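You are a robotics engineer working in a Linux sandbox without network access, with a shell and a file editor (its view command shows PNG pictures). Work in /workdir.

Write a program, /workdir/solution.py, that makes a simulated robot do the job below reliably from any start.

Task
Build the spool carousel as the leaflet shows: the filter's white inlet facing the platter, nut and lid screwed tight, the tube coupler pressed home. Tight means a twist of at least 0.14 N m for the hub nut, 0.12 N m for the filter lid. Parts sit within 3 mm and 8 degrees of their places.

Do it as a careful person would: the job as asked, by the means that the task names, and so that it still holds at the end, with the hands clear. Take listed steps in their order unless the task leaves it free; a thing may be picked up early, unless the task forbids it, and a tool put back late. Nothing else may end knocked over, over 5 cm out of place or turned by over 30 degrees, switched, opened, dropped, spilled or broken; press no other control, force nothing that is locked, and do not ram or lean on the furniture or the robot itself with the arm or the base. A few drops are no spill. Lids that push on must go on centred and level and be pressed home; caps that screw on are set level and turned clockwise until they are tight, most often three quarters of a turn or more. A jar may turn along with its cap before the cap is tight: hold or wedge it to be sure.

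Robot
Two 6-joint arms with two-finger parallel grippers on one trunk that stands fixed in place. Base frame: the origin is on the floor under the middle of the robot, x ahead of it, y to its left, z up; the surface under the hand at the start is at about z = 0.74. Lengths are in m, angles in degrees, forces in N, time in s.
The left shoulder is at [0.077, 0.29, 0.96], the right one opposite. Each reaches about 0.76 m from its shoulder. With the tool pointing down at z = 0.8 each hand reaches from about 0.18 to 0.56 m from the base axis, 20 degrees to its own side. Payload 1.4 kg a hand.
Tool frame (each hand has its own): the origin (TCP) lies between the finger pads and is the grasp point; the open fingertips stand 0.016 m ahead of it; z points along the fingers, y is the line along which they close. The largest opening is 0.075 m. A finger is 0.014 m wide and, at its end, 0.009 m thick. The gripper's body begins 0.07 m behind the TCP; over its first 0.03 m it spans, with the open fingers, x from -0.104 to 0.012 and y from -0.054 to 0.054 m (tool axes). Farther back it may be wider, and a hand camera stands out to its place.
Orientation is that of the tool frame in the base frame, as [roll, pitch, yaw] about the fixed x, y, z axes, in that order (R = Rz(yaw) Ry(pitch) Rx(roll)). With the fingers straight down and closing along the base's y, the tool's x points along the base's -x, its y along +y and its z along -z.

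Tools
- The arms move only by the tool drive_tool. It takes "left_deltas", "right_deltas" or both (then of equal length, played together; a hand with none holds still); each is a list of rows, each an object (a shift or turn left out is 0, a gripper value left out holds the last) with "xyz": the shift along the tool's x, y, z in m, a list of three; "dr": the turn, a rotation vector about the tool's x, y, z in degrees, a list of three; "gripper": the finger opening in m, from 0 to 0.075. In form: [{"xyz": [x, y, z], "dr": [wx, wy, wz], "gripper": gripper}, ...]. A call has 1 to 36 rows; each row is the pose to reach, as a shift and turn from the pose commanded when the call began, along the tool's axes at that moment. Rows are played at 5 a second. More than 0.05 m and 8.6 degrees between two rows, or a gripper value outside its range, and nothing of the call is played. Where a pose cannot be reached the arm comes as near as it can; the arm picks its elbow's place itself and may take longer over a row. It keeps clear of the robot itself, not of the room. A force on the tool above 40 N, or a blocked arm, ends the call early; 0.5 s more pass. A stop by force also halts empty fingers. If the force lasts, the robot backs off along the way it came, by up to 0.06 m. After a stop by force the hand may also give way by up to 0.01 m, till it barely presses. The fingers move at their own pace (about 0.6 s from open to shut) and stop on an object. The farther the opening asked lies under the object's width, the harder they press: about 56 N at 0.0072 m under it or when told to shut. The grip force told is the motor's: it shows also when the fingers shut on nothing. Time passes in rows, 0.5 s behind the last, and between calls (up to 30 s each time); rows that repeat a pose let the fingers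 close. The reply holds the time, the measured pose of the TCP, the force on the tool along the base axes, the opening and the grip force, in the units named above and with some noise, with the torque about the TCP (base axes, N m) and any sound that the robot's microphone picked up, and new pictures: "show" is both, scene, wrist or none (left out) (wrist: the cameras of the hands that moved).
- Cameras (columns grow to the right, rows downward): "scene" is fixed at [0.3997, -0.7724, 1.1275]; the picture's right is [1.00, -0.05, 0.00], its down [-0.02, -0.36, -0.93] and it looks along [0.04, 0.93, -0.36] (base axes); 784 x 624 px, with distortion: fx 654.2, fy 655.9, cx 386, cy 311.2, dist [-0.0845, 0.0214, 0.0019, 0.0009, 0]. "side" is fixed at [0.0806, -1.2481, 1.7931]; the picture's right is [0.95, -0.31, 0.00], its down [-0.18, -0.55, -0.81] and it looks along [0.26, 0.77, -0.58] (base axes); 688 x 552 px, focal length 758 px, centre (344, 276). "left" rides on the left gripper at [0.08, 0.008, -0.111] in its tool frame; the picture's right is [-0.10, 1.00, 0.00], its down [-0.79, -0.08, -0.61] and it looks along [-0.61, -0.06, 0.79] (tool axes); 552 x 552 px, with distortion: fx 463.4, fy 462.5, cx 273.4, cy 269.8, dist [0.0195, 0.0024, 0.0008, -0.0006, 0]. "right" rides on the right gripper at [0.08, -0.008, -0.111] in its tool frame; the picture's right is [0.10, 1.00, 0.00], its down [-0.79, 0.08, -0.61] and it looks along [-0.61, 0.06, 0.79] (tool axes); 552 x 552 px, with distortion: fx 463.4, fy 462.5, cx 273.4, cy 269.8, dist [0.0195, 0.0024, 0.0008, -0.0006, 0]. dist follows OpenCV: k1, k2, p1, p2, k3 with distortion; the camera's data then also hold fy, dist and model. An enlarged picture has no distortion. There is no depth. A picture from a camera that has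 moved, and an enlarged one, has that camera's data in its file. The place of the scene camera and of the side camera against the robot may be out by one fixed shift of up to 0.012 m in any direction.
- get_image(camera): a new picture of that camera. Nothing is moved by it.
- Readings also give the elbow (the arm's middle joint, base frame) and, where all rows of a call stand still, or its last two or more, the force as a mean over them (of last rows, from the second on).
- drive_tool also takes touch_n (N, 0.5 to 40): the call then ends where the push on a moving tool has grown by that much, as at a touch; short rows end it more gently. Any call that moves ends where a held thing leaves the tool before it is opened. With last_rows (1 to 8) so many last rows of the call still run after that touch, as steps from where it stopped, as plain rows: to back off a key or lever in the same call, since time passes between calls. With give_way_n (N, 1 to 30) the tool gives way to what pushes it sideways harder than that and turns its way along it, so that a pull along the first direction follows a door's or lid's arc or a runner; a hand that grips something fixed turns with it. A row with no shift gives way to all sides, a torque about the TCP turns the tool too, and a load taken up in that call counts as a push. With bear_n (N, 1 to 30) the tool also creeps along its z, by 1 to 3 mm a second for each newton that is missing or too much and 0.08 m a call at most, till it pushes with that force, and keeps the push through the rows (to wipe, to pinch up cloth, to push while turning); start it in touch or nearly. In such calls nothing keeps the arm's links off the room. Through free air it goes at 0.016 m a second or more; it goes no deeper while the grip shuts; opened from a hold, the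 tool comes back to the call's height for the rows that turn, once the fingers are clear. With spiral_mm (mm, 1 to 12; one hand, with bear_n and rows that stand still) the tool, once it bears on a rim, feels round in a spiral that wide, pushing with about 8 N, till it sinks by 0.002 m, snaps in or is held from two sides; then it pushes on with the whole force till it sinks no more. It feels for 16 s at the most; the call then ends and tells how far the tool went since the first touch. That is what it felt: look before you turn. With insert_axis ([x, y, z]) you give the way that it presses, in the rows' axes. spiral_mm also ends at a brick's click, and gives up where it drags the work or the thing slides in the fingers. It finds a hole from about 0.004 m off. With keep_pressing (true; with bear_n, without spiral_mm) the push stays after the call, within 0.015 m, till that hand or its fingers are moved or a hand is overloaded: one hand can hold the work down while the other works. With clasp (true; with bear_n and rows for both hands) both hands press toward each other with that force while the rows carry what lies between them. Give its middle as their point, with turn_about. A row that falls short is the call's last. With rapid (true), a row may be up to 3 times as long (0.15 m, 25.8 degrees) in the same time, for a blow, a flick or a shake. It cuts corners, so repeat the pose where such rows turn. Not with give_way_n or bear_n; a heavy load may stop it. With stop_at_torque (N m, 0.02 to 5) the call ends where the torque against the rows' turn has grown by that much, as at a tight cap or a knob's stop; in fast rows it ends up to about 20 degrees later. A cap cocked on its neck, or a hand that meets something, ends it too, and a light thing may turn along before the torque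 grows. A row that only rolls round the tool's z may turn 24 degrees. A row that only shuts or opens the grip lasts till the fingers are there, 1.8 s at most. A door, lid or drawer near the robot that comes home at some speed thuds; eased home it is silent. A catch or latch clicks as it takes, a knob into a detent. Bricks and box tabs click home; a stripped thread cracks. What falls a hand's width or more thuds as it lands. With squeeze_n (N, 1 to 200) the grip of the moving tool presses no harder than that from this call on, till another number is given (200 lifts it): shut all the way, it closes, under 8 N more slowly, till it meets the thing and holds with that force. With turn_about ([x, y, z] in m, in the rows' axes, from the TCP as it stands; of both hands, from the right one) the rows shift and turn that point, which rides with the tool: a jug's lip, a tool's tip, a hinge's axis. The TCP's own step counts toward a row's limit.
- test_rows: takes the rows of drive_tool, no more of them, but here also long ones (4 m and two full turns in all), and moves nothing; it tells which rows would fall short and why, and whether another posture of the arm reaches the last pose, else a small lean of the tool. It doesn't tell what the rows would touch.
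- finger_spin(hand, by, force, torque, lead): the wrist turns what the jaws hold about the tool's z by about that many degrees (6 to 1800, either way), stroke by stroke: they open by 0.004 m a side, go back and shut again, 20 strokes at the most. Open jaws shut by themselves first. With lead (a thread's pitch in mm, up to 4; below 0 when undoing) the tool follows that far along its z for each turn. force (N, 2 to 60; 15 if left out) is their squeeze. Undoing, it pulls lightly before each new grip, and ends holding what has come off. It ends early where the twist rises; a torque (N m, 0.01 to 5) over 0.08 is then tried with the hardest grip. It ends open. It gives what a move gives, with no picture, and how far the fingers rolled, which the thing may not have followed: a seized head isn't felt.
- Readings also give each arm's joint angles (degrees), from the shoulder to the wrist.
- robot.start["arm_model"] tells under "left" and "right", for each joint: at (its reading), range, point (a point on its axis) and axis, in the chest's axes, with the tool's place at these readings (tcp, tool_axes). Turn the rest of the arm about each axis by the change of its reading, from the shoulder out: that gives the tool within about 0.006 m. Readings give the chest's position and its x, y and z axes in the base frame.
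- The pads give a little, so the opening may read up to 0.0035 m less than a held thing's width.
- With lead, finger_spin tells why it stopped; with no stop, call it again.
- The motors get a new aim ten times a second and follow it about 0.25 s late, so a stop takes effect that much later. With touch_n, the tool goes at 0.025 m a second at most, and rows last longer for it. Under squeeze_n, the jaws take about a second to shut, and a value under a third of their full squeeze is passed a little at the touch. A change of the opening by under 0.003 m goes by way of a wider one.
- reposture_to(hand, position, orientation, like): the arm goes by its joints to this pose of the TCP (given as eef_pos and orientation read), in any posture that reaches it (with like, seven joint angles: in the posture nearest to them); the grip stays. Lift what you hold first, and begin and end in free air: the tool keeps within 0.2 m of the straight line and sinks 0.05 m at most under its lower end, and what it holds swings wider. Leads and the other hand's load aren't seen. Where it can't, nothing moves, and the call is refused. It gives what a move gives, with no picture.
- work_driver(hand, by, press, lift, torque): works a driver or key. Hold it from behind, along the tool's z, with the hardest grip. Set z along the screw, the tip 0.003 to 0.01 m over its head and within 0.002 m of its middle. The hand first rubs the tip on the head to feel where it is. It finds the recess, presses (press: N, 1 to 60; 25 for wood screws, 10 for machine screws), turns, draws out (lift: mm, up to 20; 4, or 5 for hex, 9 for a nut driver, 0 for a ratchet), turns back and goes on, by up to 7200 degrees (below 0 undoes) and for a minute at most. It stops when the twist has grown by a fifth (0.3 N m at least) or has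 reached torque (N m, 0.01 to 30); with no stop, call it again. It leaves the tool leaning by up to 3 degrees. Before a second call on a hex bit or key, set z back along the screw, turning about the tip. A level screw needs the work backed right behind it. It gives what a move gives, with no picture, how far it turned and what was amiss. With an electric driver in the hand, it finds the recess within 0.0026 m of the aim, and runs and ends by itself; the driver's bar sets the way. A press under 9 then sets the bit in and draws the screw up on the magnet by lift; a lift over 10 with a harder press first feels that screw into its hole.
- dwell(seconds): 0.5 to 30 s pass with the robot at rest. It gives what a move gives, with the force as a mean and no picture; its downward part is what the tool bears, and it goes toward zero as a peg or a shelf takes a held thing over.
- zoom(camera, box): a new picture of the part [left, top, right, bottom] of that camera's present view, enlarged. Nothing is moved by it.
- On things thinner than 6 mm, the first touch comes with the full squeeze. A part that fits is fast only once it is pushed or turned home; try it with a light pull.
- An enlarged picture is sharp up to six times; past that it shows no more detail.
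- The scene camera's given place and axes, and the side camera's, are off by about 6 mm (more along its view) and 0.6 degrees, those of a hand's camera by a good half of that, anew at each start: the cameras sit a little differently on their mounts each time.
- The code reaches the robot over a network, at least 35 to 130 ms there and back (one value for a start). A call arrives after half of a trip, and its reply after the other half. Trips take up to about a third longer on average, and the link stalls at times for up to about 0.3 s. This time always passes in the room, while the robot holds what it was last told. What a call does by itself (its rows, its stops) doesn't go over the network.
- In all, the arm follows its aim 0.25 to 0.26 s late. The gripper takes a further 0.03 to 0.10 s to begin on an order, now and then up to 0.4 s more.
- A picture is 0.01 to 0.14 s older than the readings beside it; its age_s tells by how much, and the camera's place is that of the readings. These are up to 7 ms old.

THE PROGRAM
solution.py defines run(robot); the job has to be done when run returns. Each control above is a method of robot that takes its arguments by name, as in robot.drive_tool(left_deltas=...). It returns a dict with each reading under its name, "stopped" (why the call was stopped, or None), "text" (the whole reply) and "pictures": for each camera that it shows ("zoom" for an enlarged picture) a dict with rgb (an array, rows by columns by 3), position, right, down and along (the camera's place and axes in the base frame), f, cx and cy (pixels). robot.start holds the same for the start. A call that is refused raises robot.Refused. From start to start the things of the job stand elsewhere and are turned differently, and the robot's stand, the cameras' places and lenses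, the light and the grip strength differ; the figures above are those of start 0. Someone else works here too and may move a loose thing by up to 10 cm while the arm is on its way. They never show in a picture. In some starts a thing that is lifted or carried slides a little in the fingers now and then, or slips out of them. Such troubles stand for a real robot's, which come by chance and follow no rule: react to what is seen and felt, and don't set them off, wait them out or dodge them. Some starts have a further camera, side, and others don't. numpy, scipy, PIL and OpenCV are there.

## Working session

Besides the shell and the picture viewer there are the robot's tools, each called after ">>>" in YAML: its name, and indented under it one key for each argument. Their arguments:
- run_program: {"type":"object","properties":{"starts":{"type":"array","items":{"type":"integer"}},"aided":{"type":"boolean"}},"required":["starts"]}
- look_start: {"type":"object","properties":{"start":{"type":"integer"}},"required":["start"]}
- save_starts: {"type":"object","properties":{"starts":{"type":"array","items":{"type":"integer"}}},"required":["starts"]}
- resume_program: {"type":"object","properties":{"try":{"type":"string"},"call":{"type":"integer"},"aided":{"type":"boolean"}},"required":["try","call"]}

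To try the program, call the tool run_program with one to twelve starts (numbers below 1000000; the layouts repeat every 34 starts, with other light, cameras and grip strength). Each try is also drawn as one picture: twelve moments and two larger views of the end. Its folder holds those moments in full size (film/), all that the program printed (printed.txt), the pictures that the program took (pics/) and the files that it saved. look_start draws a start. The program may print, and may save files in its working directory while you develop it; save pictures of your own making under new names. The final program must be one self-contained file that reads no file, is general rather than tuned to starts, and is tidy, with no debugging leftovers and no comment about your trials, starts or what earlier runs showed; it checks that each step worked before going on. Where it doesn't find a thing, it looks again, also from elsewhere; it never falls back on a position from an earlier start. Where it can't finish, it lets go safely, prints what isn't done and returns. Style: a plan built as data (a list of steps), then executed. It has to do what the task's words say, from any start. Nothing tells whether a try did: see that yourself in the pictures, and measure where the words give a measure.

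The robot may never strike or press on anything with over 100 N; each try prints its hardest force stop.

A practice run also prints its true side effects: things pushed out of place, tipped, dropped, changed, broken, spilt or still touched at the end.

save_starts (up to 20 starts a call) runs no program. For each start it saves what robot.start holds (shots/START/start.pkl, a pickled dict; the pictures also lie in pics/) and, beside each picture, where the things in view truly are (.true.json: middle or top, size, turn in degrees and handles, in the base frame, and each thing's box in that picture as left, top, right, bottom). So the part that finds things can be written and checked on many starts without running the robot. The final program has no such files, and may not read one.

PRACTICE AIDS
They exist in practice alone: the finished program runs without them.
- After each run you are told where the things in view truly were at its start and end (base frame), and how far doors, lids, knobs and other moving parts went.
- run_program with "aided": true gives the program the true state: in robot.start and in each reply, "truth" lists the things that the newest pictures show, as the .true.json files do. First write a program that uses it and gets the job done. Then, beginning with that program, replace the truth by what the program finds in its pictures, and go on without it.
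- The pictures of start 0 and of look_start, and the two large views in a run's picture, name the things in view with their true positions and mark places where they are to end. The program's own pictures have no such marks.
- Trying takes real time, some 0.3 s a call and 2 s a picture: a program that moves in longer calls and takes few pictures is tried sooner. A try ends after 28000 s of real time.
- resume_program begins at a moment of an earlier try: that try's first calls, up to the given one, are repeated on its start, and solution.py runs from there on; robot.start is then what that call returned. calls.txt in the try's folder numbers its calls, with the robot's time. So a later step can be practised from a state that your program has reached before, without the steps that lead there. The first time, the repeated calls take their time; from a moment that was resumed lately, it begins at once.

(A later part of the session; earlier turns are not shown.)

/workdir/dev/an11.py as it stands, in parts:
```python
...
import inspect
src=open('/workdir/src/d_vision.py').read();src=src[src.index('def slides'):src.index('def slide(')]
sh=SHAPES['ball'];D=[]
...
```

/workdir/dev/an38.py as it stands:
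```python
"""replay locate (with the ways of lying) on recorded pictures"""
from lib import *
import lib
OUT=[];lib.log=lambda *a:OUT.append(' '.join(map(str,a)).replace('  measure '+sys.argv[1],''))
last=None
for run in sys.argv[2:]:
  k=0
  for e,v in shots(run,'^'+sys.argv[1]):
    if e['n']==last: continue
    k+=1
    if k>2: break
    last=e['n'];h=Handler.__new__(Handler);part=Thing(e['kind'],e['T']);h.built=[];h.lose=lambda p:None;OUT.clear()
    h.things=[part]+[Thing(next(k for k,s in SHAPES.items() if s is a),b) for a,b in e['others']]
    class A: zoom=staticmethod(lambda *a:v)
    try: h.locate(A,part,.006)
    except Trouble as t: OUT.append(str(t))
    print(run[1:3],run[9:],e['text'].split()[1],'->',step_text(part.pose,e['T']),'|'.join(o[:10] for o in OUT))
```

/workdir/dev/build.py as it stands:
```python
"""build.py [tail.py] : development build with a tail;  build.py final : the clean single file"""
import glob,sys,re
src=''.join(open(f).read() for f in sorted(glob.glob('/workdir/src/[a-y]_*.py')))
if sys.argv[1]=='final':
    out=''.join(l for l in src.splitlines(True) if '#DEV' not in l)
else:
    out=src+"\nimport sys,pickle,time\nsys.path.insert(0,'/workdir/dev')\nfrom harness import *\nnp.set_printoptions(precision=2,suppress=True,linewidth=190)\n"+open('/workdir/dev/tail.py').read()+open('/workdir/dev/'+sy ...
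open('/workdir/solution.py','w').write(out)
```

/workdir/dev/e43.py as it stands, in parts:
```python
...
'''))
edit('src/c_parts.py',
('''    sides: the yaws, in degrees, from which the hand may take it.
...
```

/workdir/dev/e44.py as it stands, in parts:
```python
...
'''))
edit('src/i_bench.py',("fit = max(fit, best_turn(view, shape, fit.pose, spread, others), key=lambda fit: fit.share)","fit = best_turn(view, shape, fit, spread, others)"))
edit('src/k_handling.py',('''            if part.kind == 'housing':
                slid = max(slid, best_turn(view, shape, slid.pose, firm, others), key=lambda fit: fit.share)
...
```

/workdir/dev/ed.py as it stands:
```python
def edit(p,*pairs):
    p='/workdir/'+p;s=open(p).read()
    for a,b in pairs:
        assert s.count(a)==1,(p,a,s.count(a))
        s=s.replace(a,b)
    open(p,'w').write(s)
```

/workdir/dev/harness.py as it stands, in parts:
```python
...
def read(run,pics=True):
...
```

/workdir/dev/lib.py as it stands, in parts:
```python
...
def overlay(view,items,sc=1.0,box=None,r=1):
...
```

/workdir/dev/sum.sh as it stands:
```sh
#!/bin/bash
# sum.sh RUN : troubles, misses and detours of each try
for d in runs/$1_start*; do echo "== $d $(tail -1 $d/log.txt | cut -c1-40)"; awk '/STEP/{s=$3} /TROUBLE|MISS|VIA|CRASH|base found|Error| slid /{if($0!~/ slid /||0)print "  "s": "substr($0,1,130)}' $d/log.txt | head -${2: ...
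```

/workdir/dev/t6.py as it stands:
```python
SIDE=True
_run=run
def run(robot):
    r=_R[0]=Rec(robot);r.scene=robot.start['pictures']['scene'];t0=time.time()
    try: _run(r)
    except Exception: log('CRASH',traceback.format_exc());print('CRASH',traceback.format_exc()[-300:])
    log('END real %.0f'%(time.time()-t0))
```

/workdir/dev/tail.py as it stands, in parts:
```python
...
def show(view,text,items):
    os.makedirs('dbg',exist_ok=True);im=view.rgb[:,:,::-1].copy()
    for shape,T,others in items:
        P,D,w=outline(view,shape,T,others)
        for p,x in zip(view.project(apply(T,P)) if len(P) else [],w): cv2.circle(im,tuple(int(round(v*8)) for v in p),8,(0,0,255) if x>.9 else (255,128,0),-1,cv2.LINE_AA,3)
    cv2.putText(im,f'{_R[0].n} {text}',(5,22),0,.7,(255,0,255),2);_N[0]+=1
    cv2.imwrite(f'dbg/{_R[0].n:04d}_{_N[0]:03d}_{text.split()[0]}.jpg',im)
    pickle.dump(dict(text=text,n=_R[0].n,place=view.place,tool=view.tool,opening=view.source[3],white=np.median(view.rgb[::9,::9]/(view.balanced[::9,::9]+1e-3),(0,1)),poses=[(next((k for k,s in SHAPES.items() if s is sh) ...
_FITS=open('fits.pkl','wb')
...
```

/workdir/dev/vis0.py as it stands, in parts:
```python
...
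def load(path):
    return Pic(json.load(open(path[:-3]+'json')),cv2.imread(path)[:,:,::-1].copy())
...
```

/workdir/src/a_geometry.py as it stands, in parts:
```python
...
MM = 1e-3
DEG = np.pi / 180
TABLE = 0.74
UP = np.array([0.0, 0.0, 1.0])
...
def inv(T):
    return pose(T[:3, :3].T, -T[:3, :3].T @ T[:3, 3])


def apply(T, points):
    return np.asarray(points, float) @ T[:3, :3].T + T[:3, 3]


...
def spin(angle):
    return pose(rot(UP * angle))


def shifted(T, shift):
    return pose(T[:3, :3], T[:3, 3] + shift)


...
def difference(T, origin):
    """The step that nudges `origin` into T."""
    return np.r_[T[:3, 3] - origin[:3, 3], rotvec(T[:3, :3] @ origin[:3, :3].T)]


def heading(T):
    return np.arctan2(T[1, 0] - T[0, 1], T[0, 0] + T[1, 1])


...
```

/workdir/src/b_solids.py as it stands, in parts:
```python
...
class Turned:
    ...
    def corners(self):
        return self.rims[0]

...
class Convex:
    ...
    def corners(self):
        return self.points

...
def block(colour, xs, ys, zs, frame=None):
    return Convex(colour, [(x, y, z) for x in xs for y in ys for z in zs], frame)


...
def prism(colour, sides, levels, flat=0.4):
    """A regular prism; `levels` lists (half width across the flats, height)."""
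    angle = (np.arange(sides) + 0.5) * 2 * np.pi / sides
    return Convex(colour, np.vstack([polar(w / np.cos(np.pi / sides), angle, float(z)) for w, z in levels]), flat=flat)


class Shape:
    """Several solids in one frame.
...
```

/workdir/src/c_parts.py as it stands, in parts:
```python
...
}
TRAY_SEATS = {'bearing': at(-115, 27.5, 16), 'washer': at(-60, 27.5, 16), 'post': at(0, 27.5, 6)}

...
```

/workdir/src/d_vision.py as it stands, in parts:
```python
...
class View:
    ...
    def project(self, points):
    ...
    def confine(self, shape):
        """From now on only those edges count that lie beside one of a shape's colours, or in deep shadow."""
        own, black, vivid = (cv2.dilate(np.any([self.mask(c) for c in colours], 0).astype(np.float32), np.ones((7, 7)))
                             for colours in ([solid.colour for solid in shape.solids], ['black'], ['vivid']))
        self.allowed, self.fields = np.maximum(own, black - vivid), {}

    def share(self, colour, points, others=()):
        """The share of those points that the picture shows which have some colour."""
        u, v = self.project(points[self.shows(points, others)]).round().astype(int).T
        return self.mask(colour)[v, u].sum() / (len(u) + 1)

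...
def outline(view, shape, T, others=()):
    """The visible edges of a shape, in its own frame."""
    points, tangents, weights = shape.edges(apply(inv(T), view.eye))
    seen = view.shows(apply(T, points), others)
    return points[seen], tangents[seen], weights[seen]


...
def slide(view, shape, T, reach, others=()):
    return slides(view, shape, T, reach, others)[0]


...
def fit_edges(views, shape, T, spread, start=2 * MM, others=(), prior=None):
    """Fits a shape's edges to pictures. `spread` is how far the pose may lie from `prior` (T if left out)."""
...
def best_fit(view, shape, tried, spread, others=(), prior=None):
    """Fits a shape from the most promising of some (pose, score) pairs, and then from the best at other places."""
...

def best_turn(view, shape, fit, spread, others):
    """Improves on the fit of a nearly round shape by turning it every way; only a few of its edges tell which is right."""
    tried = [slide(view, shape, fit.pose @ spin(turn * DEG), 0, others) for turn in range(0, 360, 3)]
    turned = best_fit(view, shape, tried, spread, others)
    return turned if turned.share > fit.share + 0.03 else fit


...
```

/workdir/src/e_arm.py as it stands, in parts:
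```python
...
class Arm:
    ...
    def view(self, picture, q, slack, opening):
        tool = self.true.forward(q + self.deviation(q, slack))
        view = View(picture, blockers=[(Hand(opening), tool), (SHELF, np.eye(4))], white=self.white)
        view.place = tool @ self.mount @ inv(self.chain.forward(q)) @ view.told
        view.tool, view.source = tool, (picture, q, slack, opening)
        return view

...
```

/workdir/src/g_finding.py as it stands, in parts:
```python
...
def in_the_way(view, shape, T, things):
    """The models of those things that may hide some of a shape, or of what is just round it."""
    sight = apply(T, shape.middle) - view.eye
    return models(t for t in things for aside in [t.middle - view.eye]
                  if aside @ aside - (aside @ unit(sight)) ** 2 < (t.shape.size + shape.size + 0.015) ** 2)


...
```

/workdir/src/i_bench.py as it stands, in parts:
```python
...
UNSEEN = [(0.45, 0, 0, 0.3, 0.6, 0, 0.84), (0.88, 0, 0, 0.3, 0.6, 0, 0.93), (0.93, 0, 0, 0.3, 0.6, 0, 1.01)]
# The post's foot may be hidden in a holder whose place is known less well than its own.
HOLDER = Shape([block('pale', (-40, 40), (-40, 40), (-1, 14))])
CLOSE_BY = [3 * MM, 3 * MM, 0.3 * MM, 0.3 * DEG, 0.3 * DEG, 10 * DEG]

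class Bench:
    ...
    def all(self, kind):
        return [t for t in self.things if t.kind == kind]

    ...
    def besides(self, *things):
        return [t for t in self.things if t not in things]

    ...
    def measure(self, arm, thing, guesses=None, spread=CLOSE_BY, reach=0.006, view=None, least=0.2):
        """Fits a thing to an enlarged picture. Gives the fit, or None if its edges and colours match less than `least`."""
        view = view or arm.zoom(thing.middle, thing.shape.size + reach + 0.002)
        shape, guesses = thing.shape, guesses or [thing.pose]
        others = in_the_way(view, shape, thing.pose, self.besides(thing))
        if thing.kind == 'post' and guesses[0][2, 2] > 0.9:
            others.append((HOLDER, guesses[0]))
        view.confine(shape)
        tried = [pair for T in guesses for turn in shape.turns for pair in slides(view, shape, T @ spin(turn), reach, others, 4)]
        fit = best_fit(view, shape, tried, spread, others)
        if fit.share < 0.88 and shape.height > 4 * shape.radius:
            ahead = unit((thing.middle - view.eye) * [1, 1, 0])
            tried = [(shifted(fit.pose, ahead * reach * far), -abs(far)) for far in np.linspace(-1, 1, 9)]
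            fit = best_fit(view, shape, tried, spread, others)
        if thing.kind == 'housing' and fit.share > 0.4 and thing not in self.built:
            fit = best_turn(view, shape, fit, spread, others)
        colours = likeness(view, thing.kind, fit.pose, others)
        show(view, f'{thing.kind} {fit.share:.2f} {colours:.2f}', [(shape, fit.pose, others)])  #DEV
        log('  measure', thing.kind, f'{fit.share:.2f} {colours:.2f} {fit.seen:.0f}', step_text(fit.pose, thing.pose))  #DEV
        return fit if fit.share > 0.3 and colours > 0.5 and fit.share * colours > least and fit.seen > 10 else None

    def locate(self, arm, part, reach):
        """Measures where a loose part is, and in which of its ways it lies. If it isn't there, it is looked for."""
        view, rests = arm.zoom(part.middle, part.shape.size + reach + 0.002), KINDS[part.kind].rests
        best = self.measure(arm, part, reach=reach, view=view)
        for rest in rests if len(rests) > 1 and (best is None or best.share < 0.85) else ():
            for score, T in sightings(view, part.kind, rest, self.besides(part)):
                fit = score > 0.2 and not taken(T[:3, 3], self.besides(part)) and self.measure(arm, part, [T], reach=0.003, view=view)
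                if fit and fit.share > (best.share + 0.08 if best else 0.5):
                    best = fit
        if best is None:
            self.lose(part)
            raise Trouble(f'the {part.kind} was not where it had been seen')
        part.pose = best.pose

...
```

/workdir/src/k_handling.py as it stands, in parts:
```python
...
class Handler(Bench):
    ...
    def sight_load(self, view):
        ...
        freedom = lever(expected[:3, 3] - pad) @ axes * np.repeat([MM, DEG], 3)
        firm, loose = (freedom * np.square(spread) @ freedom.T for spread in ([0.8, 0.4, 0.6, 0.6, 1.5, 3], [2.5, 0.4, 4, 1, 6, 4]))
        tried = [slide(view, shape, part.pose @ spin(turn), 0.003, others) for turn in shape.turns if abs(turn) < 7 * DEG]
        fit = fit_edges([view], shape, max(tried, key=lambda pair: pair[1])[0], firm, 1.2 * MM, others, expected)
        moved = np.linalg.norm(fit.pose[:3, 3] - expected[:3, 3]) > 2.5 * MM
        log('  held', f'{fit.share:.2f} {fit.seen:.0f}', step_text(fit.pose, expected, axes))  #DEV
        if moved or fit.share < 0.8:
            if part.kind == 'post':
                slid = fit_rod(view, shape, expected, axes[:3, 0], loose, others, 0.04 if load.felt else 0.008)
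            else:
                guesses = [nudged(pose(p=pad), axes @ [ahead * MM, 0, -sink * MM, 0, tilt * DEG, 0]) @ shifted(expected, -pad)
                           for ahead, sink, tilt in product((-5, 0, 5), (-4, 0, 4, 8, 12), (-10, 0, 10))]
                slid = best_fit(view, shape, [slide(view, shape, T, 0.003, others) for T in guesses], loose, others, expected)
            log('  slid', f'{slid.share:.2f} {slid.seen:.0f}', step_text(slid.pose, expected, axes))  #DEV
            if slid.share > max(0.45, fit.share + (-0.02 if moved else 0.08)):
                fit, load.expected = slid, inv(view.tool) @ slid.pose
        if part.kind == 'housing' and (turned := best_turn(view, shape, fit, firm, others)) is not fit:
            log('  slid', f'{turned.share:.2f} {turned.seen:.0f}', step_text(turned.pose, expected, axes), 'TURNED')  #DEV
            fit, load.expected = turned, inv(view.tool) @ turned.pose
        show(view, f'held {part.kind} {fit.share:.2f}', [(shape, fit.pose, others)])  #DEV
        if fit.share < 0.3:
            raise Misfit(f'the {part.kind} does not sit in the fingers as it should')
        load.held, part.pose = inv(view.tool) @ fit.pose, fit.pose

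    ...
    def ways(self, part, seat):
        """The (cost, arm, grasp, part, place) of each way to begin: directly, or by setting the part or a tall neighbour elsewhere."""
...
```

```bash
cd /workdir; cat > dev/e45.py <<'EOF'
from ed import edit
import re
s=open('/workdir/src/d_vision.py').read()
s=s[:s.index('def best_turn')]+'''def best_turn(view, shape, fit, spread, others, widest=180):
    """Improves on the fit of a nearly round shape by turning it either way; only a few of its edges tell which is right."""
    tried = [slide(view, shape, fit.pose @ spin(turn * DEG), 0, others) for turn in range(-widest, widest, 3)]
    turned = best_fit(view, shape, tried, spread, others)
    return turned if turned.share > fit.share + 0.03 + 0.02 * min(abs(heading(inv(fit.pose) @ turned.pose)), 1.5) else fit


def fit_rod(view, shape, T, shifts, spread, others, pull=0.008):
    """Fits a long shape that may be shifted from T in several ways. Its sides match almost anywhere, so the fit
    must also have its colour end at its foot; and it loses `pull` for each mm that it strays."""
    def merit(fit):
        points, tangents, _ = outline(view, shape, fit.pose, others)
        foot = points[(abs(tangents[:, 2]) < 0.1) & (points[:, 2] < shape.corners[:, 2].min() + 2 * MM)]
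        within, beyond = (view.share(shape.solids[0].colour, apply(fit.pose, foot + UP * d * MM)) for d in (1.5, -1.5))
        step = difference(fit.pose, T)
        return fit.share + (within - beyond) / 4 - pull * np.linalg.norm(step[:3]) / MM - 0.02 * np.linalg.norm(step[3:5]) / DEG

    guesses = [slide(view, shape, shifted(T, shift), 0.0015, others)[0] for shift in shifts]
    return max((fit_edges([view], shape, guess, spread, 1.3 * MM, others, T) for guess in guesses), key=merit)
'''
open('/workdir/src/d_vision.py','w').write(s)
edit('src/k_handling.py',
("""                slid = fit_rod(view, shape, expected, axes[:3, 0], loose, others, 0.04 if load.felt else 0.008)
""","""                shifts = [axes[:3, :3] @ [ahead * MM, 0, -sink * MM] for ahead, sink in product(range(-6, 7, 3), range(-6, 13, 2))]
                slid = fit_rod(view, shape, expected, shifts, loose, others, 0.04 if load.felt else 0.008)
"""),("best_turn(view, shape, fit, firm, others))","best_turn(view, shape, fit, firm, others, 39))"))
edit('src/i_bench.py',
("""# The post's foot may be hidden in a holder whose place is known less well than its own.
HOLDER = Shape([block('pale', (-40, 40), (-40, 40), (-1, 14))])
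""",""),
("""        others = in_the_way(view, shape, thing.pose, self.besides(thing))
        if thing.kind == 'post' and guesses[0][2, 2] > 0.9:
            others.append((HOLDER, guesses[0]))
        view.confine(shape)
""","""        ignored = self.all('tray') if thing.kind == 'post' else []
        others = in_the_way(view, shape, thing.pose, self.besides(thing, *ignored))
        if thing.kind == 'post' and guesses[0][2, 2] > 0.9 and guesses[0][2, 3] > TABLE + 3 * MM:
            shape = POST_IN_HOLDER
        view.confine(shape)
"""),
("""            tried = [(shifted(fit.pose, ahead * reach * far), -abs(far)) for far in np.linspace(-1, 1, 9)]
            fit = best_fit(view, shape, tried, spread, others)
""","""            fit = fit_rod(view, shape, fit.pose, np.outer(np.linspace(-1, 1, 11), ahead * max(reach, 0.006)), spread, others, 0)
"""),
("if fit and fit.share > (best.share + 0.08 if best else 0.5):","if fit and fit.share > (best.share + margin if best else 0.5):"),
("""        best = self.measure(arm, part, reach=reach, view=view)
""","""        best, margin = self.measure(arm, part, reach=reach, view=view), 0.25 if part.kind == 'post' else 0.08
"""))
edit('src/c_parts.py',("TRAY_SEATS = ","POST_IN_HOLDER = Shape([prism('blue', 4, [(6.03, 12), (6.03, 79), (5, 80)], flat=0.8)], 90 * DEG)\nTRAY_SEATS = "))
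edit('dev/tail.py',("if s is sh),None)","if s is sh),'post')"))
EOF
PYTHONPATH=dev python3 dev/e45.py; cd dev; export OMP_NUM_THREADS=1; cat >> an38.py <<'EOF'
    if os.environ.get('PIC') and k==int(os.environ['PIC']):
        v.rgb=(255*(v.rgb/255.)**.6).astype(np.uint8);im=overlay(v,[(POST_IN_HOLDER if sys.argv[1]=='post' else part.shape,part.pose)],2,r=2);P=v.project(apply(part.pose,part.shape.corners))*2
        x0,y0=np.maximum(P.min(0)-40,0).astype(int);x1,y1=(P.max(0)+40).astype(int);a=im[y0:y1,x0:x1];I.append(cv2.resize(a,(int(a.shape[1]*600/a.shape[0]),600),interpolation=cv2.INTER_AREA))
if I: cv2.imwrite('/workdir/tmp/m.png',np.hstack(I))
EOF
sed -i 's/^last=None/last=None;I=[]/' an38.py;  R="028_start15 028_start16 028_start17 028_start18 028_start19 028_start20 028_start21 028_start22 027_start13"; python3 an38.py coupler 028_start15 028_start16 028_start17 028_start18 028_start20 028_start21 028_start22 | cut -c1-110;  PIC=2 python3 an38.py post $R
```

```text
28 15 0.92 -> (0.0 0.0 0.0 | 0.1 -0.1 0.2)  0.91 0.94
28 15 0.96 -> (-0.0 -0.0 0.0 | -0.0 0.0 0.0)  0.96 0.96
28 16 0.93 -> (0.0 0.0 0.1 | -0.0 -0.0 0.1)  0.93 0.90
28 16 1.00 -> (-0.0 0.0 0.2 | -0.0 0.0 -0.1)  1.00 0.95
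28 17 0.93 -> (-0.0 0.0 0.0 | 0.0 -0.0 0.1)  0.94 0.91
28 17 0.91 -> (0.0 0.0 -0.1 | 0.0 -0.0 -0.2)  0.92 0.95
28 18 0.88 -> (-0.0 -0.0 0.0 | -0.0 0.0 -0.0)  0.89 0.97
28 18 0.93 -> (-0.0 0.0 0.0 | 0.0 -0.0 0.0)  0.92 0.96
28 20 0.93 -> (0.0 0.0 -0.0 | 0.0 -0.0 0.0)  0.94 0.96
28 20 0.86 -> (0.1 0.1 -0.2 | 0.0 0.1 -0.0)  0.87 0.96
28 21 0.91 -> (0.1 0.1 -0.2 | 0.2 -0.2 -0.0)  0.96 0.97
28 21 0.94 -> (0.1 0.1 -0.1 | 0.1 -0.0 0.0)  0.95 0.98
28 22 0.87 -> (-0.0 -0.0 0.1 | 0.0 -0.0 0.1)  0.88 0.92
28 22 0.97 -> (-0.0 -0.0 0.1 | 0.0 0.0 0.0)  0.97 0.96
28 15 0.81 -> (-0.2 0.0 -0.2 | 0.1 0.3 0.0)  0.68 0.94| 0.69 0.92| 0.31 0.88
28 15 0.91 -> (-0.6 0.0 -0.0 | 0.0 0.6 0.0)  0.88 0.94
28 16 0.87 -> (0.1 0.1 0.2 | 0.1 0.0 -0.5)  0.72 0.95| 0.76 0.85
28 16 0.59 -> (-2.5 -2.2 -0.4 | -0.7 0.3 18.3)  0.71 0.80| 0.71 0.80
28 17 0.87 -> (-0.7 -0.2 0.4 | -0.1 0.1 0.1)  0.77 0.99| 0.73 0.97| 0.47 0.99
28 17 0.61 -> (2.2 0.3 -0.0 | -0.0 -0.1 -1.1)  0.57 0.90| 0.66 0.86| 0.38 0.99
28 18 0.69 -> (-3.5 -0.2 0.2 | -0.0 0.1 1.6)  0.58 0.89| 0.56 0.84| 0.57 0.99
28 18 0.72 -> (-5.9 1.1 -0.4 | -0.0 -0.0 3.7)  0.59 0.97| 0.58 0.97| 0.36 0.99
28 19 0.75 -> (3.2 -0.5 -0.2 | -0.0 0.1 1.8)  0.65 0.99| 0.58 0.98| 0.57 0.99
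28 19 0.62 -> (1.8 -0.3 -0.2 | -0.0 -0.2 1.0)  0.54 0.90| 0.55 0.92| 0.46 0.99
28 20 0.67 -> (-0.2 0.0 0.1 | 0.0 0.0 -0.1)  0.57 0.93| 0.60 0.96| 0.47 0.99
28 20 0.86 -> (-0.3 0.0 0.1 | 0.0 -0.0 -0.2)  0.73 0.90| 0.74 0.90| 0.44 0.99
28 21 0.97 -> (0.9 -0.0 -0.3 | -0.0 -0.4 -0.2)  0.83 0.95| 0.83 0.95| 0.37 0.99
28 21 0.94 -> (0.9 -0.0 -0.2 | -0.0 -0.4 -0.3)  0.85 0.99| 0.68 0.99| 0.37 0.99
28 22 0.67 -> (-1.5 0.1 -0.8 | -0.2 -0.4 0.0)  0.59 0.98| 0.58 0.98| 0.40 0.98
28 22 0.72 -> (-1.6 -0.4 -0.3 | 0.0 0.2 -4.8)  0.57 0.90| 0.67 0.92| 0.42 0.99
27 13 0.70 -> (3.1 -0.3 -0.3 | -0.1 -0.4 1.9)  0.67 0.92| 0.70 0.91| 0.37 0.99
27 13 0.73 -> (5.2 -0.6 -1.0 | -0.1 -0.6 2.8)  0.76 0.93| 0.77 0.93| 0.42 0.99
```

View /workdir/tmp/m.png

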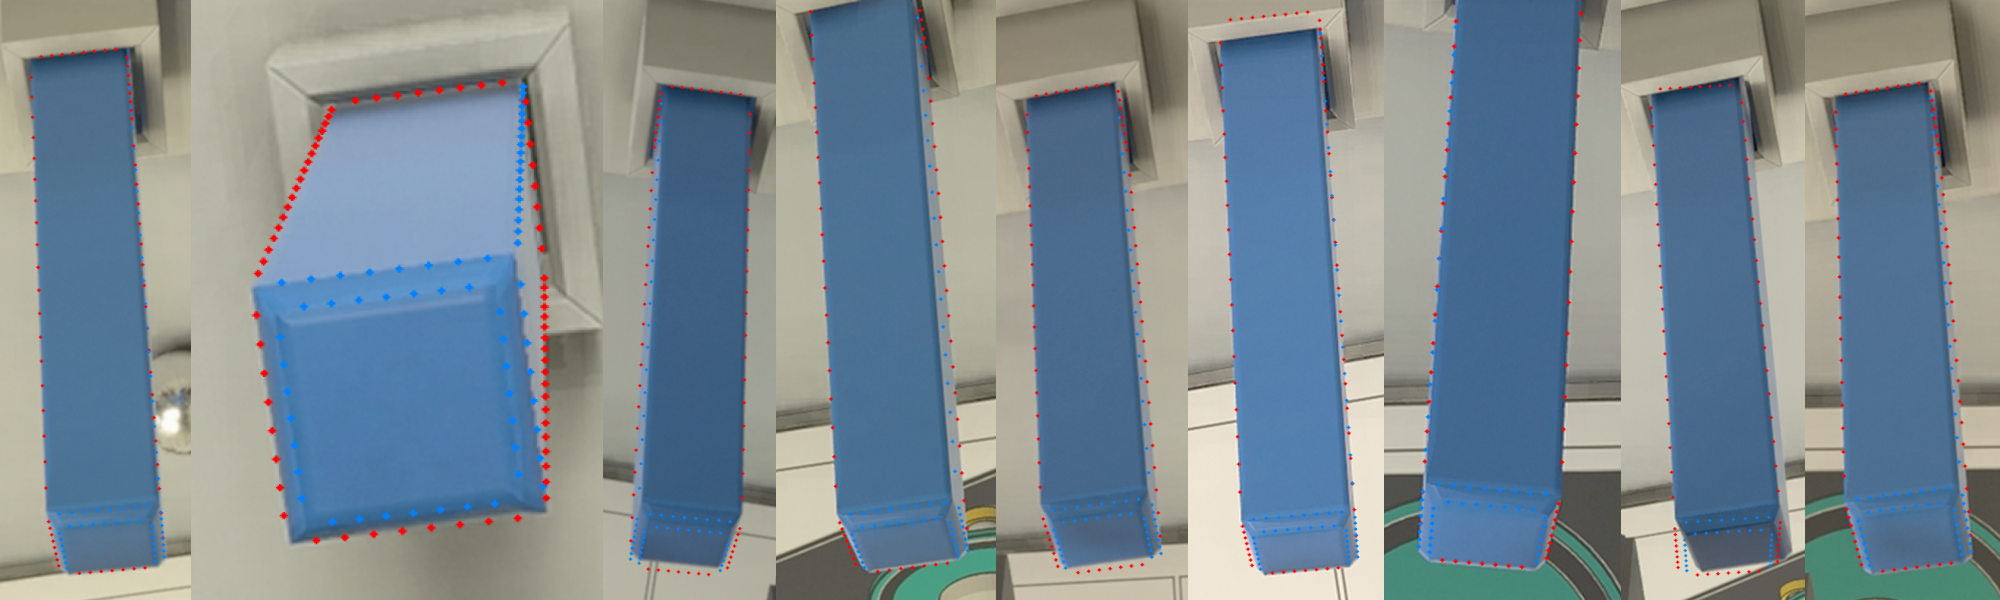

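```bash
cd /workdir; sed -i 's/\[(6.03, 12), (6.03, 79)/[(6.03, 11.2), (6.03, 79)/' src/c_parts.py; cp -r src old/src_029; python3 dev/build.py t6.py; python3 -m pyflakes solution.py 2>/dev/null | grep -v "import \*\|may be undefined" | head; python3 -c "import ast;ast.parse(open('solution.py').read())"; df -h /workdir | tail -1
```

```text
/dev/vda        252G  7.1G   75G   9% /
```

>>> run_program:
  starts: [23,24,25,26,27,28,29,30]

```text
start 23: the program ran to its end; ended at 1373 s after 739 calls; force stops 0; side effects: none; picture: runs/029_start23/film.png
truly, at the start (base frame, m): carousel base middle [0.401, 0.129, 0.773], turned -90.0 degrees; ball cage middle [0.388, 0.344, 0.749], turned -17.0 degrees; steel ball middle [0.504, 0.12, 0.749], turned -47.0 degrees; steel ball middle [0.509, 0.268, 0.749], turned 173.0 degrees; steel ball middle [0.333, 0.48, 0.749], turned -170.0 degrees; steel ball middle [0.371, -0.049, 0.749], turned 0.0 degrees; steel ball middle [0.504, -0.009, 0.749], turned -82.0 degrees; steel ball middle [0.466, -0.151, 0.749], turned -175.0 degrees; spool platter middle [0.619, 0.447, 0.753], turned -23.0 degrees; ball bearing middle [0.616, 0.255, 0.759], turned -90.0 degrees; hub adapter middle [0.359, -0.101, 0.751], turned 90.0 degrees; brass washer middle [0.616, 0.2, 0.757], turned -90.0 degrees; filter post middle [0.616, 0.14, 0.786], turned -90.0 degrees; filter housing middle [0.426, -0.027, 0.759], turned -97.0 degrees; felt wiper middle [0.508, -0.188, 0.749], turned -155.0 degrees; hub nut middle [0.412, -0.226, 0.746], turned -166.0 degrees
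truly, at the end (base frame, m): carousel base middle [0.402, 0.129, 0.773], turned -91.0 degrees; ball cage middle [0.402, 0.163, 0.755], turned -90.0 degrees; steel ball middle [0.402, 0.204, 0.755], turned 133.0 degrees; steel ball middle [0.438, 0.184, 0.755], turned -136.0 degrees; steel ball middle [0.439, 0.143, 0.755], turned -172.0 degrees; steel ball middle [0.365, 0.184, 0.755], turned -25.0 degrees; steel ball middle [0.366, 0.142, 0.755], turned -177.0 degrees; steel ball middle [0.403, 0.12, 0.755], turned 24.0 degrees; spool platter middle [0.402, 0.164, 0.778], turned -151.0 degrees; ball bearing middle [0.402, 0.164, 0.787], turned -29.0 degrees; hub adapter middle [0.402, 0.164, 0.78], turned 129.0 degrees; brass washer middle [0.402, 0.164, 0.792], turned -16.0 degrees; filter post middle [0.401, 0.044, 0.786], turned -91.0 degrees; filter housing middle [0.401, 0.047, 0.831], turned -91.0 degrees; felt wiper middle [0.401, 0.043, 0.839], turned 65.0 degrees; hub nut middle [0.402, 0.163, 0.8], turned -43.0 degrees
The carousel is built.

start 24: the program ran to its end; ended at 1810 s after 679 calls; force stops 0; side effects: none; picture: runs/029_start24/film.png
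truly, at the start (base frame, m): carousel base middle [0.314, 0.064, 0.773], turned -90.0 degrees; ball cage middle [0.269, 0.291, 0.749], turned 2.0 degrees; steel ball middle [0.559, -0.008, 0.749], turned -130.0 degrees; steel ball middle [0.378, 0.216, 0.749], turned 109.0 degrees; steel ball middle [0.343, -0.176, 0.749], turned -11.0 degrees; steel ball middle [0.48, -0.189, 0.749], turned -132.0 degrees; steel ball middle [0.522, -0.148, 0.749], turned 126.0 degrees; spool platter middle [0.414, 0.321, 0.753], turned 7.0 degrees; ball bearing middle [0.512, 0.18, 0.759], turned -89.0 degrees; hub adapter middle [0.277, -0.153, 0.751], turned -62.0 degrees; brass washer middle [0.513, 0.125, 0.757], turned -89.0 degrees; filter post middle [0.513, 0.065, 0.786], turned -89.0 degrees; filter housing middle [0.372, -0.299, 0.759], turned -87.0 degrees; felt wiper middle [0.548, 0.085, 0.752], turned 141.0 degrees; hub nut middle [0.293, -0.322, 0.746], turned 133.0 degrees; filter lid middle [0.393, -0.198, 0.747], turned -68.0 degrees
truly, at the end (base frame, m): carousel base middle [0.289, 0.002, 0.773], turned -90.0 degrees; ball cage middle [0.305, -0.372, 0.751], turned 61.0 degrees; steel ball middle [0.559, -0.008, 0.749], turned -130.0 degrees; steel ball middle [0.208, 0.202, 0.749], turned -117.0 degrees; steel ball middle [0.378, 0.216, 0.749], turned 109.0 degrees; steel ball middle [0.343, -0.176, 0.749], turned -11.0 degrees; steel ball middle [0.48, -0.189, 0.749], turned -132.0 degrees; steel ball middle [0.522, -0.148, 0.749], turned 126.0 degrees; spool platter middle [0.414, 0.321, 0.753], turned 7.0 degrees; ball bearing middle [0.512, 0.18, 0.759], turned -89.0 degrees; hub adapter middle [0.277, -0.153, 0.751], turned -62.0 degrees; brass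 washer middle [0.513, 0.125, 0.757], turned -89.0 degrees; filter post middle [0.513, 0.065, 0.786], turned -89.0 degrees; filter housing middle [0.372, -0.299, 0.759], turned -87.0 degrees; felt wiper middle [0.548, 0.085, 0.752], turned 141.0 degrees; hub nut middle [0.292, -0.309, 0.746], turned 126.0 degrees
Stopped: the cage was not where it had been seen.
Not fitted: cage, ball, ball, ball, ball, ball, ball, platter, adapter, bearing, washer, nut, post, housing, felt, lid, coupler.

start 25: the program ran to its end; ended at 1064 s after 587 calls; force stops 0; side effects: none; picture: runs/029_start25/film.png
truly, at the start (base frame, m): carousel base middle [0.315, 0.131, 0.773], turned -90.0 degrees; ball cage middle [0.259, 0.38, 0.749], turned -113.0 degrees; steel ball middle [0.333, 0.271, 0.749], turned 25.0 degrees; steel ball middle [0.262, -0.02, 0.749], turned 117.0 degrees; steel ball middle [0.565, 0.325, 0.749], turned 55.0 degrees; steel ball middle [0.384, -0.053, 0.749], turned 24.0 degrees; steel ball middle [0.478, -0.052, 0.749], turned 22.0 degrees; steel ball middle [0.4, 0.293, 0.749], turned -16.0 degrees; spool platter middle [0.436, 0.415, 0.753], turned -100.0 degrees; ball bearing middle [0.516, 0.255, 0.759], turned -90.0 degrees; hub adapter middle [0.489, -0.177, 0.751], turned 141.0 degrees; brass washer middle [0.516, 0.2, 0.757], turned -90.0 degrees; filter post middle [0.516, 0.14, 0.786], turned -90.0 degrees; filter housing middle [0.285, -0.089, 0.759], turned -95.0 degrees; felt wiper middle [0.422, 0.1, 0.749], turned -46.0 degrees; hub nut middle [0.433, -0.053, 0.746], turned 70.0 degrees
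truly, at the end (base frame, m): carousel base middle [0.315, 0.131, 0.773], turned -90.0 degrees; ball cage middle [0.315, 0.165, 0.755], turned -171.0 degrees; steel ball middle [0.357, 0.172, 0.755], turned 8.0 degrees; steel ball middle [0.33, 0.204, 0.755], turned -147.0 degrees; steel ball middle [0.273, 0.158, 0.755], turned -63.0 degrees; steel ball middle [0.289, 0.198, 0.755], turned 149.0 degrees; steel ball middle [0.3, 0.126, 0.755], turned 8.0 degrees; steel ball middle [0.341, 0.133, 0.755], turned -43.0 degrees; spool platter middle [0.315, 0.165, 0.778], turned -142.0 degrees; ball bearing middle [0.315, 0.165, 0.787], turned -151.0 degrees; hub adapter middle [0.315, 0.165, 0.78], turned -15.0 degrees; brass washer middle [0.315, 0.166, 0.792], turned -163.0 degrees; filter post middle [0.315, 0.045, 0.786], turned 90.0 degrees; filter housing middle [0.315, 0.049, 0.831], turned -90.0 degrees; felt wiper middle [0.315, 0.046, 0.839], turned -61.0 degrees; hub nut middle [0.315, 0.165, 0.8], turned -127.0 degrees
The carousel is built.

start 26: the program ran to its end; ended at 1197 s after 630 calls; force stops 0; side effects: none; picture: runs/029_start26/film.png
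truly, at the start (base frame, m): carousel base middle [0.302, 0.074, 0.773], turned 100.0 degrees; ball cage middle [0.267, 0.338, 0.749], turned -104.0 degrees; steel ball middle [0.523, 0.266, 0.749], turned 157.0 degrees; steel ball middle [0.402, -0.177, 0.749], turned 114.0 degrees; steel ball middle [0.39, -0.113, 0.749], turned -16.0 degrees; steel ball middle [0.37, 0.319, 0.749], turned 177.0 degrees; steel ball middle [0.4, 0.229, 0.749], turned 94.0 degrees; steel ball middle [0.516, 0.011, 0.755], turned 120.0 degrees; spool platter middle [0.494, 0.407, 0.753], turned 70.0 degrees; ball bearing middle [0.516, 0.205, 0.759], turned -90.0 degrees; hub adapter middle [0.259, -0.129, 0.751], turned -113.0 degrees; brass washer middle [0.516, 0.15, 0.757], turned -90.0 degrees; filter post middle [0.516, 0.09, 0.786], turned -90.0 degrees; filter housing middle [0.325, -0.206, 0.759], turned 71.0 degrees; felt wiper middle [0.562, 0.084, 0.749], turned 171.0 degrees; hub nut middle [0.474, -0.115, 0.746], turned -6.0 degrees
truly, at the end (base frame, m): carousel base middle [0.302, 0.074, 0.773], turned 100.0 degrees; ball cage middle [0.308, 0.041, 0.755], turned -150.0 degrees; steel ball middle [0.271, 0.019, 0.755], turned 54.0 degrees; steel ball middle [0.272, 0.062, 0.755], turned 73.0 degrees; steel ball middle [0.344, 0.019, 0.755], turned 117.0 degrees; steel ball middle [0.344, 0.061, 0.755], turned 97.0 degrees; steel ball middle [0.307, -0.001, 0.755], turned 143.0 degrees; spool platter middle [0.308, 0.04, 0.778], turned 72.0 degrees; ball bearing middle [0.308, 0.041, 0.787], turned 150.0 degrees; hub adapter middle [0.308, 0.04, 0.78], turned -99.0 degrees; brass washer middle [0.308, 0.041, 0.792], turned 154.0 degrees; filter post middle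 [0.287, 0.159, 0.786], turned 100.0 degrees; filter housing middle [0.287, 0.155, 0.831], turned 99.0 degrees; felt wiper middle [0.287, 0.159, 0.839], turned 135.0 degrees; hub nut middle [0.308, 0.041, 0.8], turned 71.0 degrees; filter lid middle [0.287, 0.159, 0.851], turned 140.0 degrees
The carousel is built.

start 27: the program ran to its end; ended at 1686 s after 1079 calls; force stops 0; side effects: none; picture: runs/029_start27/film.png
truly, at the start (base frame, m): carousel base middle [0.245, -0.03, 0.773], turned -87.0 degrees; ball cage middle [0.257, 0.23, 0.749], turned 158.0 degrees; steel ball middle [0.36, 0.178, 0.749], turned 39.0 degrees; steel ball middle [0.329, 0.11, 0.749], turned -83.0 degrees; steel ball middle [0.373, -0.272, 0.749], turned -58.0 degrees; steel ball middle [0.366, 0.015, 0.749], turned -44.0 degrees; steel ball middle [0.476, 0.182, 0.749], turned -42.0 degrees; steel ball middle [0.444, -0.214, 0.749], turned -95.0 degrees; spool platter middle [0.416, 0.285, 0.753], turned 1.0 degrees; ball bearing middle [0.466, 0.105, 0.759], turned -90.0 degrees; hub adapter middle [0.288, -0.245, 0.751], turned 112.0 degrees; brass washer middle [0.466, 0.05, 0.757], turned -90.0 degrees; filter post middle [0.466, -0.01, 0.786], turned -90.0 degrees; filter housing middle [0.198, -0.387, 0.759], turned -134.0 degrees; felt wiper middle [0.513, -0.121, 0.749], turned 90.0 degrees; hub nut middle [0.358, -0.128, 0.746], turned -134.0 degrees
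truly, at the end (base frame, m): carousel base middle [0.245, -0.03, 0.773], turned -87.0 degrees; ball cage middle [0.243, 0.004, 0.755], turned 151.0 degrees; steel ball middle [0.279, 0.026, 0.755], turned -10.0 degrees; steel ball middle [0.322, 0.145, 0.749], turned -31.0 degrees; steel ball middle [0.242, 0.046, 0.755], turned 147.0 degrees; steel ball middle [0.297, 0.399, 0.749], turned -31.0 degrees; steel ball middle [0.242, 0.147, 0.749], turned 142.0 degrees; steel ball middle [0.205, 0.025, 0.755], turned 179.0 degrees; spool platter middle [0.416, 0.285, 0.753], turned 1.0 degrees; ball bearing middle [0.466, 0.105, 0.759], turned -90.0 degrees; hub adapter middle [0.288, -0.245, 0.751], turned 112.0 degrees; brass washer middle [0.466, 0.05, 0.757], turned -90.0 degrees; filter post middle [0.466, -0.01, 0.786], turned -90.0 degrees; filter housing middle [0.198, -0.387, 0.759], turned -134.0 degrees; felt wiper middle [0.513, -0.121, 0.749], turned 90.0 degrees; hub nut middle [0.358, -0.128, 0.746], turned -134.0 degrees
Stopped: the ball does not go in.
Not fitted: ball, ball, ball, ball, platter, adapter, bearing, washer, nut, post, housing, felt, lid, coupler.

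start 28: the program ran to its end; ended at 1149 s after 605 calls; force stops 0; side effects: none; picture: runs/029_start28/film.png
truly, at the start (base frame, m): carousel base middle [0.37, -0.009, 0.773], turned -87.0 degrees; ball cage middle [0.367, 0.197, 0.749], turned -94.0 degrees; steel ball middle [0.278, 0.147, 0.749], turned -44.0 degrees; steel ball middle [0.527, -0.043, 0.755], turned -161.0 degrees; steel ball middle [0.616, 0.182, 0.749], turned 71.0 degrees; steel ball middle [0.537, -0.131, 0.749], turned 30.0 degrees; steel ball middle [0.449, 0.128, 0.749], turned -173.0 degrees; steel ball middle [0.28, -0.237, 0.749], turned 114.0 degrees; spool platter middle [0.528, 0.306, 0.753], turned 144.0 degrees; ball bearing middle [0.566, 0.155, 0.759], turned -90.0 degrees; hub adapter middle [0.531, -0.268, 0.751], turned 145.0 degrees; brass washer middle [0.566, 0.1, 0.757], turned -90.0 degrees; filter post middle [0.566, 0.04, 0.786], turned -90.0 degrees; filter housing middle [0.402, -0.185, 0.759], turned 8.0 degrees; felt wiper middle [0.255, -0.041, 0.749], turned -148.0 degrees; hub nut middle [0.489, -0.192, 0.746], turned -146.0 degrees
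truly, at the end (base frame, m): carousel base middle [0.37, -0.009, 0.773], turned -87.0 degrees; ball cage middle [0.369, 0.025, 0.755], turned -119.0 degrees; steel ball middle [0.411, 0.025, 0.755], turned -21.0 degrees; steel ball middle [0.39, -0.012, 0.755], turned -103.0 degrees; steel ball middle [0.348, -0.012, 0.755], turned -9.0 degrees; steel ball middle [0.326, 0.025, 0.755], turned 141.0 degrees; steel ball middle [0.389, 0.061, 0.755], turned -141.0 degrees; steel ball middle [0.348, 0.061, 0.755], turned 160.0 degrees; spool platter middle [0.368, 0.025, 0.778], turned 88.0 degrees; ball bearing middle [0.368, 0.025, 0.787], turned -154.0 degrees; hub adapter middle [0.368, 0.024, 0.78], turned -176.0 degrees; brass washer middle [0.369, 0.025, 0.792], turned 64.0 degrees; filter post middle [0.374, -0.095, 0.786], turned -179.0 degrees; filter housing middle [0.374, -0.091, 0.831], turned -91.0 degrees; felt wiper middle [0.374, -0.096, 0.839], turned 177.0 degrees; hub nut middle [0.368, 0.025, 0.8], turned -70.0 degrees
The carousel is built.

start 29: the program ran to its end; ended at 1230 s after 666 calls; force stops 0; side effects: none; picture: runs/029_start29/film.png
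truly, at the start (base frame, m): carousel base middle [0.373, 0.154, 0.773], turned -77.0 degrees; ball cage middle [0.34, 0.371, 0.749], turned 33.0 degrees; steel ball middle [0.394, -0.045, 0.749], turned -44.0 degrees; steel ball middle [0.484, 0.354, 0.749], turned -82.0 degrees; steel ball middle [0.345, -0.006, 0.749], turned -57.0 degrees; steel ball middle [0.596, -0.137, 0.749], turned 99.0 degrees; steel ball middle [0.287, -0.051, 0.749], turned -61.0 degrees; steel ball middle [0.456, -0.197, 0.749], turned 102.0 degrees; spool platter middle [0.506, 0.466, 0.753], turned 3.0 degrees; ball bearing middle [0.591, 0.264, 0.759], turned -94.0 degrees; hub adapter middle [0.536, -0.059, 0.751], turned -71.0 degrees; brass washer middle [0.587, 0.209, 0.757], turned -94.0 degrees; filter post middle [0.582, 0.15, 0.786], turned -94.0 degrees; filter housing middle [0.62, -0.064, 0.759], turned -2.0 degrees; felt wiper middle [0.47, -0.11, 0.749], turned 79.0 degrees; hub nut middle [0.469, -0.027, 0.746], turned 54.0 degrees
truly, at the end (base frame, m): carousel base middle [0.373, 0.154, 0.773], turned -77.0 degrees; ball cage middle [0.365, 0.187, 0.755], turned 3.0 degrees; steel ball middle [0.324, 0.185, 0.755], turned -126.0 degrees; steel ball middle [0.343, 0.222, 0.755], turned -18.0 degrees; steel ball middle [0.407, 0.189, 0.755], turned -27.0 degrees; steel ball middle [0.389, 0.152, 0.755], turned 168.0 degrees; steel ball middle [0.384, 0.225, 0.755], turned 11.0 degrees; steel ball middle [0.347, 0.15, 0.755], turned 48.0 degrees; spool platter middle [0.366, 0.187, 0.778], turned -96.0 degrees; ball bearing middle [0.366, 0.187, 0.787], turned 158.0 degrees; hub adapter middle [0.365, 0.187, 0.78], turned -40.0 degrees; brass washer middle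 [0.366, 0.187, 0.792], turned 140.0 degrees; filter post middle [0.392, 0.07, 0.786], turned -168.0 degrees; filter housing middle [0.391, 0.074, 0.831], turned -80.0 degrees; felt wiper middle [0.392, 0.071, 0.839], turned -91.0 degrees; hub nut middle [0.366, 0.187, 0.8], turned -139.0 degrees
The carousel is built.

start 30: the program ran to its end; ended at 613 s after 335 calls; force stops 0; side effects: none; picture: runs/029_start30/film.png
truly, at the start (base frame, m): carousel base middle [0.365, 0.131, 0.773], turned -90.0 degrees; ball cage middle [0.361, 0.415, 0.749], turned 98.0 degrees; steel ball middle [0.423, -0.024, 0.749], turned -107.0 degrees; steel ball middle [0.301, 0.275, 0.749], turned -5.0 degrees; steel ball middle [0.49, -0.077, 0.749], turned 105.0 degrees; steel ball middle [0.622, -0.134, 0.749], turned 180.0 degrees; steel ball middle [0.371, -0.01, 0.749], turned -81.0 degrees; steel ball middle [0.639, 0.071, 0.749], turned -106.0 degrees; spool platter middle [0.543, 0.432, 0.753], turned -44.0 degrees; ball bearing middle [0.566, 0.255, 0.759], turned -90.0 degrees; hub adapter middle [0.414, -0.145, 0.751], turned 66.0 degrees; brass washer middle [0.566, 0.2, 0.757], turned -90.0 degrees; filter post middle [0.566, 0.14, 0.786], turned -90.0 degrees; filter housing middle [0.552, -0.164, 0.759], turned -18.0 degrees; felt wiper middle [0.346, -0.066, 0.749], turned 162.0 degrees; hub nut middle [0.258, 0.147, 0.746], turned 101.0 degrees
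truly, at the end (base frame, m): carousel base middle [0.365, 0.131, 0.773], turned -90.0 degrees; ball cage middle [0.365, 0.165, 0.755], turned 49.0 degrees; steel ball middle [0.352, 0.205, 0.755], turned -1.0 degrees; steel ball middle [0.407, 0.157, 0.755], turned -32.0 degrees; steel ball middle [0.324, 0.173, 0.755], turned 14.0 degrees; steel ball middle [0.378, 0.126, 0.755], turned 152.0 degrees; steel ball middle [0.392, 0.197, 0.755], turned -30.0 degrees; steel ball middle [0.336, 0.134, 0.755], turned -164.0 degrees; spool platter middle [0.365, 0.165, 0.778], turned 15.0 degrees; ball bearing middle [0.365, 0.165, 0.787], turned 140.0 degrees; hub adapter middle [0.365, 0.165, 0.78], turned 163.0 degrees; brass washer middle [0.365, 0.165, 0.792], turned 155.0 degrees; filter post middle [0.566, 0.14, 0.786], turned -90.0 degrees; filter housing middle [0.552, -0.164, 0.759], turned -18.0 degrees; felt wiper middle [0.346, -0.066, 0.749], turned 162.0 degrees; hub nut middle [0.258, 0.147, 0.746], turned 101.0 degrees
Stopped: the left arm was stopped: row 4 (row 4: the arm would meet the robot's body; short by 0.016 m and 0.0 degrees).
Not fitted: nut, post, housing, felt, lid, coupler.
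```

```bash
cd /workdir; dev/sum.sh 029 22 | cut -c1-150
```

```text
== runs/029_start23 [739] END real 2871
  bearing: [257]   MISS
  washer: [291]   MISS
  felt: [574]   MISS
  felt: [582]   MISS
  felt: [588]   MISS
  felt: [598]   MISS
  felt: [604]   MISS
  felt: [605] TROUBLE the felt does not go in
== runs/029_start24 [679] END real 2628
  cage: [52]   base found 0.61 (-28.3 -301.0 -0.8 | -0.4 -0.4 178.9)
  cage: [52] TROUBLE the base was not where it had been
  cage: [53] TROUBLE there is no room to put the cage down
  cage: [77]   base found 0.83 (2.3 239.1 2.5 | -0.3 2.1 -178.2)
  cage: [77] TROUBLE the base was not where it had been
  cage: [117] TROUBLE the cage did not stay in its place
  cage: [181] TROUBLE the cage was not where it had been seen
  cage: [266] TROUBLE the cage was not where it had been seen
  cage: [351] TROUBLE the cage was not where it had been seen
  cage: [388] TROUBLE the cage was not where it had been seen
  cage: [452] TROUBLE the cage was not where it had been seen
  cage: [537] TROUBLE the cage was not where it had been seen
  cage: [614] TROUBLE the cage was not where it had been seen
  cage: [678] TROUBLE the cage was not where it had been seen
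== runs/029_start25 [587] END real 2070
== runs/029_start26 [630] END real 2340
  felt: [489] TROUBLE the fingers did not get hold of the felt
== runs/029_start27 [1079] END real 3436
  ball: [198] TROUBLE the ball did not stay in its place
  ball: [223]   MISS
  ball: [235]   MISS
  ball: [247]   MISS
  ball: [259]   MISS
  ball: [271]   MISS
  ball: [272] TROUBLE the ball does not go in
  ball: [308]   MISS
  ball: [320]   MISS
  ball: [332]   MISS
  ball: [366] TROUBLE the ball did not stay in its place
  ball: [388]   MISS
  ball: [400]   MISS
  ball: [412]   MISS
  ball: [424]   MISS
  ball: [436]   MISS
  ball: [437] TROUBLE the ball does not go in
  ball: [468]   MISS
  ball: [480]   MISS
  ball: [492]   MISS
  ball: [504]   MISS
  ball: [516]   MISS
== runs/029_start28 [605] END real 2301
== runs/029_start29 [666] END real 2358
  ball: [169] ball right 4.49 at 582 -140 759 yaw 14 pitch 25 VIA [0.26 0.04]
  platter: [214] TROUBLE the left arm was stopped: stopped in row 8 (left hand): the held thing left the tool; the commanded pose is now the 
  housing: [486] housing right 3.47 at 612 -67 772 yaw 29 pitch 35 VIA [0.26 0.  ]
== runs/029_start30 [335] END real 1019
  nut: [290] TROUBLE the left arm was stopped: stopped in row 17 (left hand): the arm was blocked (arm near the robot's body); the comman
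  nut: [294] TROUBLE the left arm was stopped: row 3 (row 3: the arm would meet the robot's body; short by 0.015 m and 0.0 degrees)
  nut: [298] TROUBLE the left arm was stopped: row 4 (row 4: the arm would meet the robot's body; short by 0.015 m and 1.0 degrees)
  nut: [302] TROUBLE the left arm was stopped: row 4 (row 4: the arm would meet the robot's body; short by 0.015 m and 1.0 degrees)
  nut: [306] TROUBLE the left arm was stopped: row 4 (row 4: the arm would meet the robot's body; short by 0.016 m and 1.0 degrees)
  nut: [310] TROUBLE the left arm was stopped: row 4 (row 4: the arm would meet the robot's body; short by 0.016 m and 1.0 degrees)
  nut: [314] TROUBLE the left arm was stopped: row 4 (row 4: the arm would meet the robot's body; short by 0.016 m and 0.0 degrees)
  nut: [318] TROUBLE the left arm was stopped: row 4 (row 4: the arm would meet the robot's body; short by 0.016 m and 1.0 degrees)
  nut: [322] TROUBLE the left arm was stopped: row 4 (row 4: the arm would meet the robot's body; short by 0.017 m and 1.0 degrees)
  nut: [326] TROUBLE the left arm was stopped: row 4 (row 4: the arm would meet the robot's body; short by 0.016 m and 1.0 degrees)
  nut: [330] TROUBLE the left arm was stopped: row 4 (row 4: the arm would meet the robot's body; short by 0.016 m and 1.0 degrees)
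  nut: [334] TROUBLE the left arm was stopped: row 4 (row 4: the arm would meet the robot's body; short by 0.016 m and 0.0 degrees)
```

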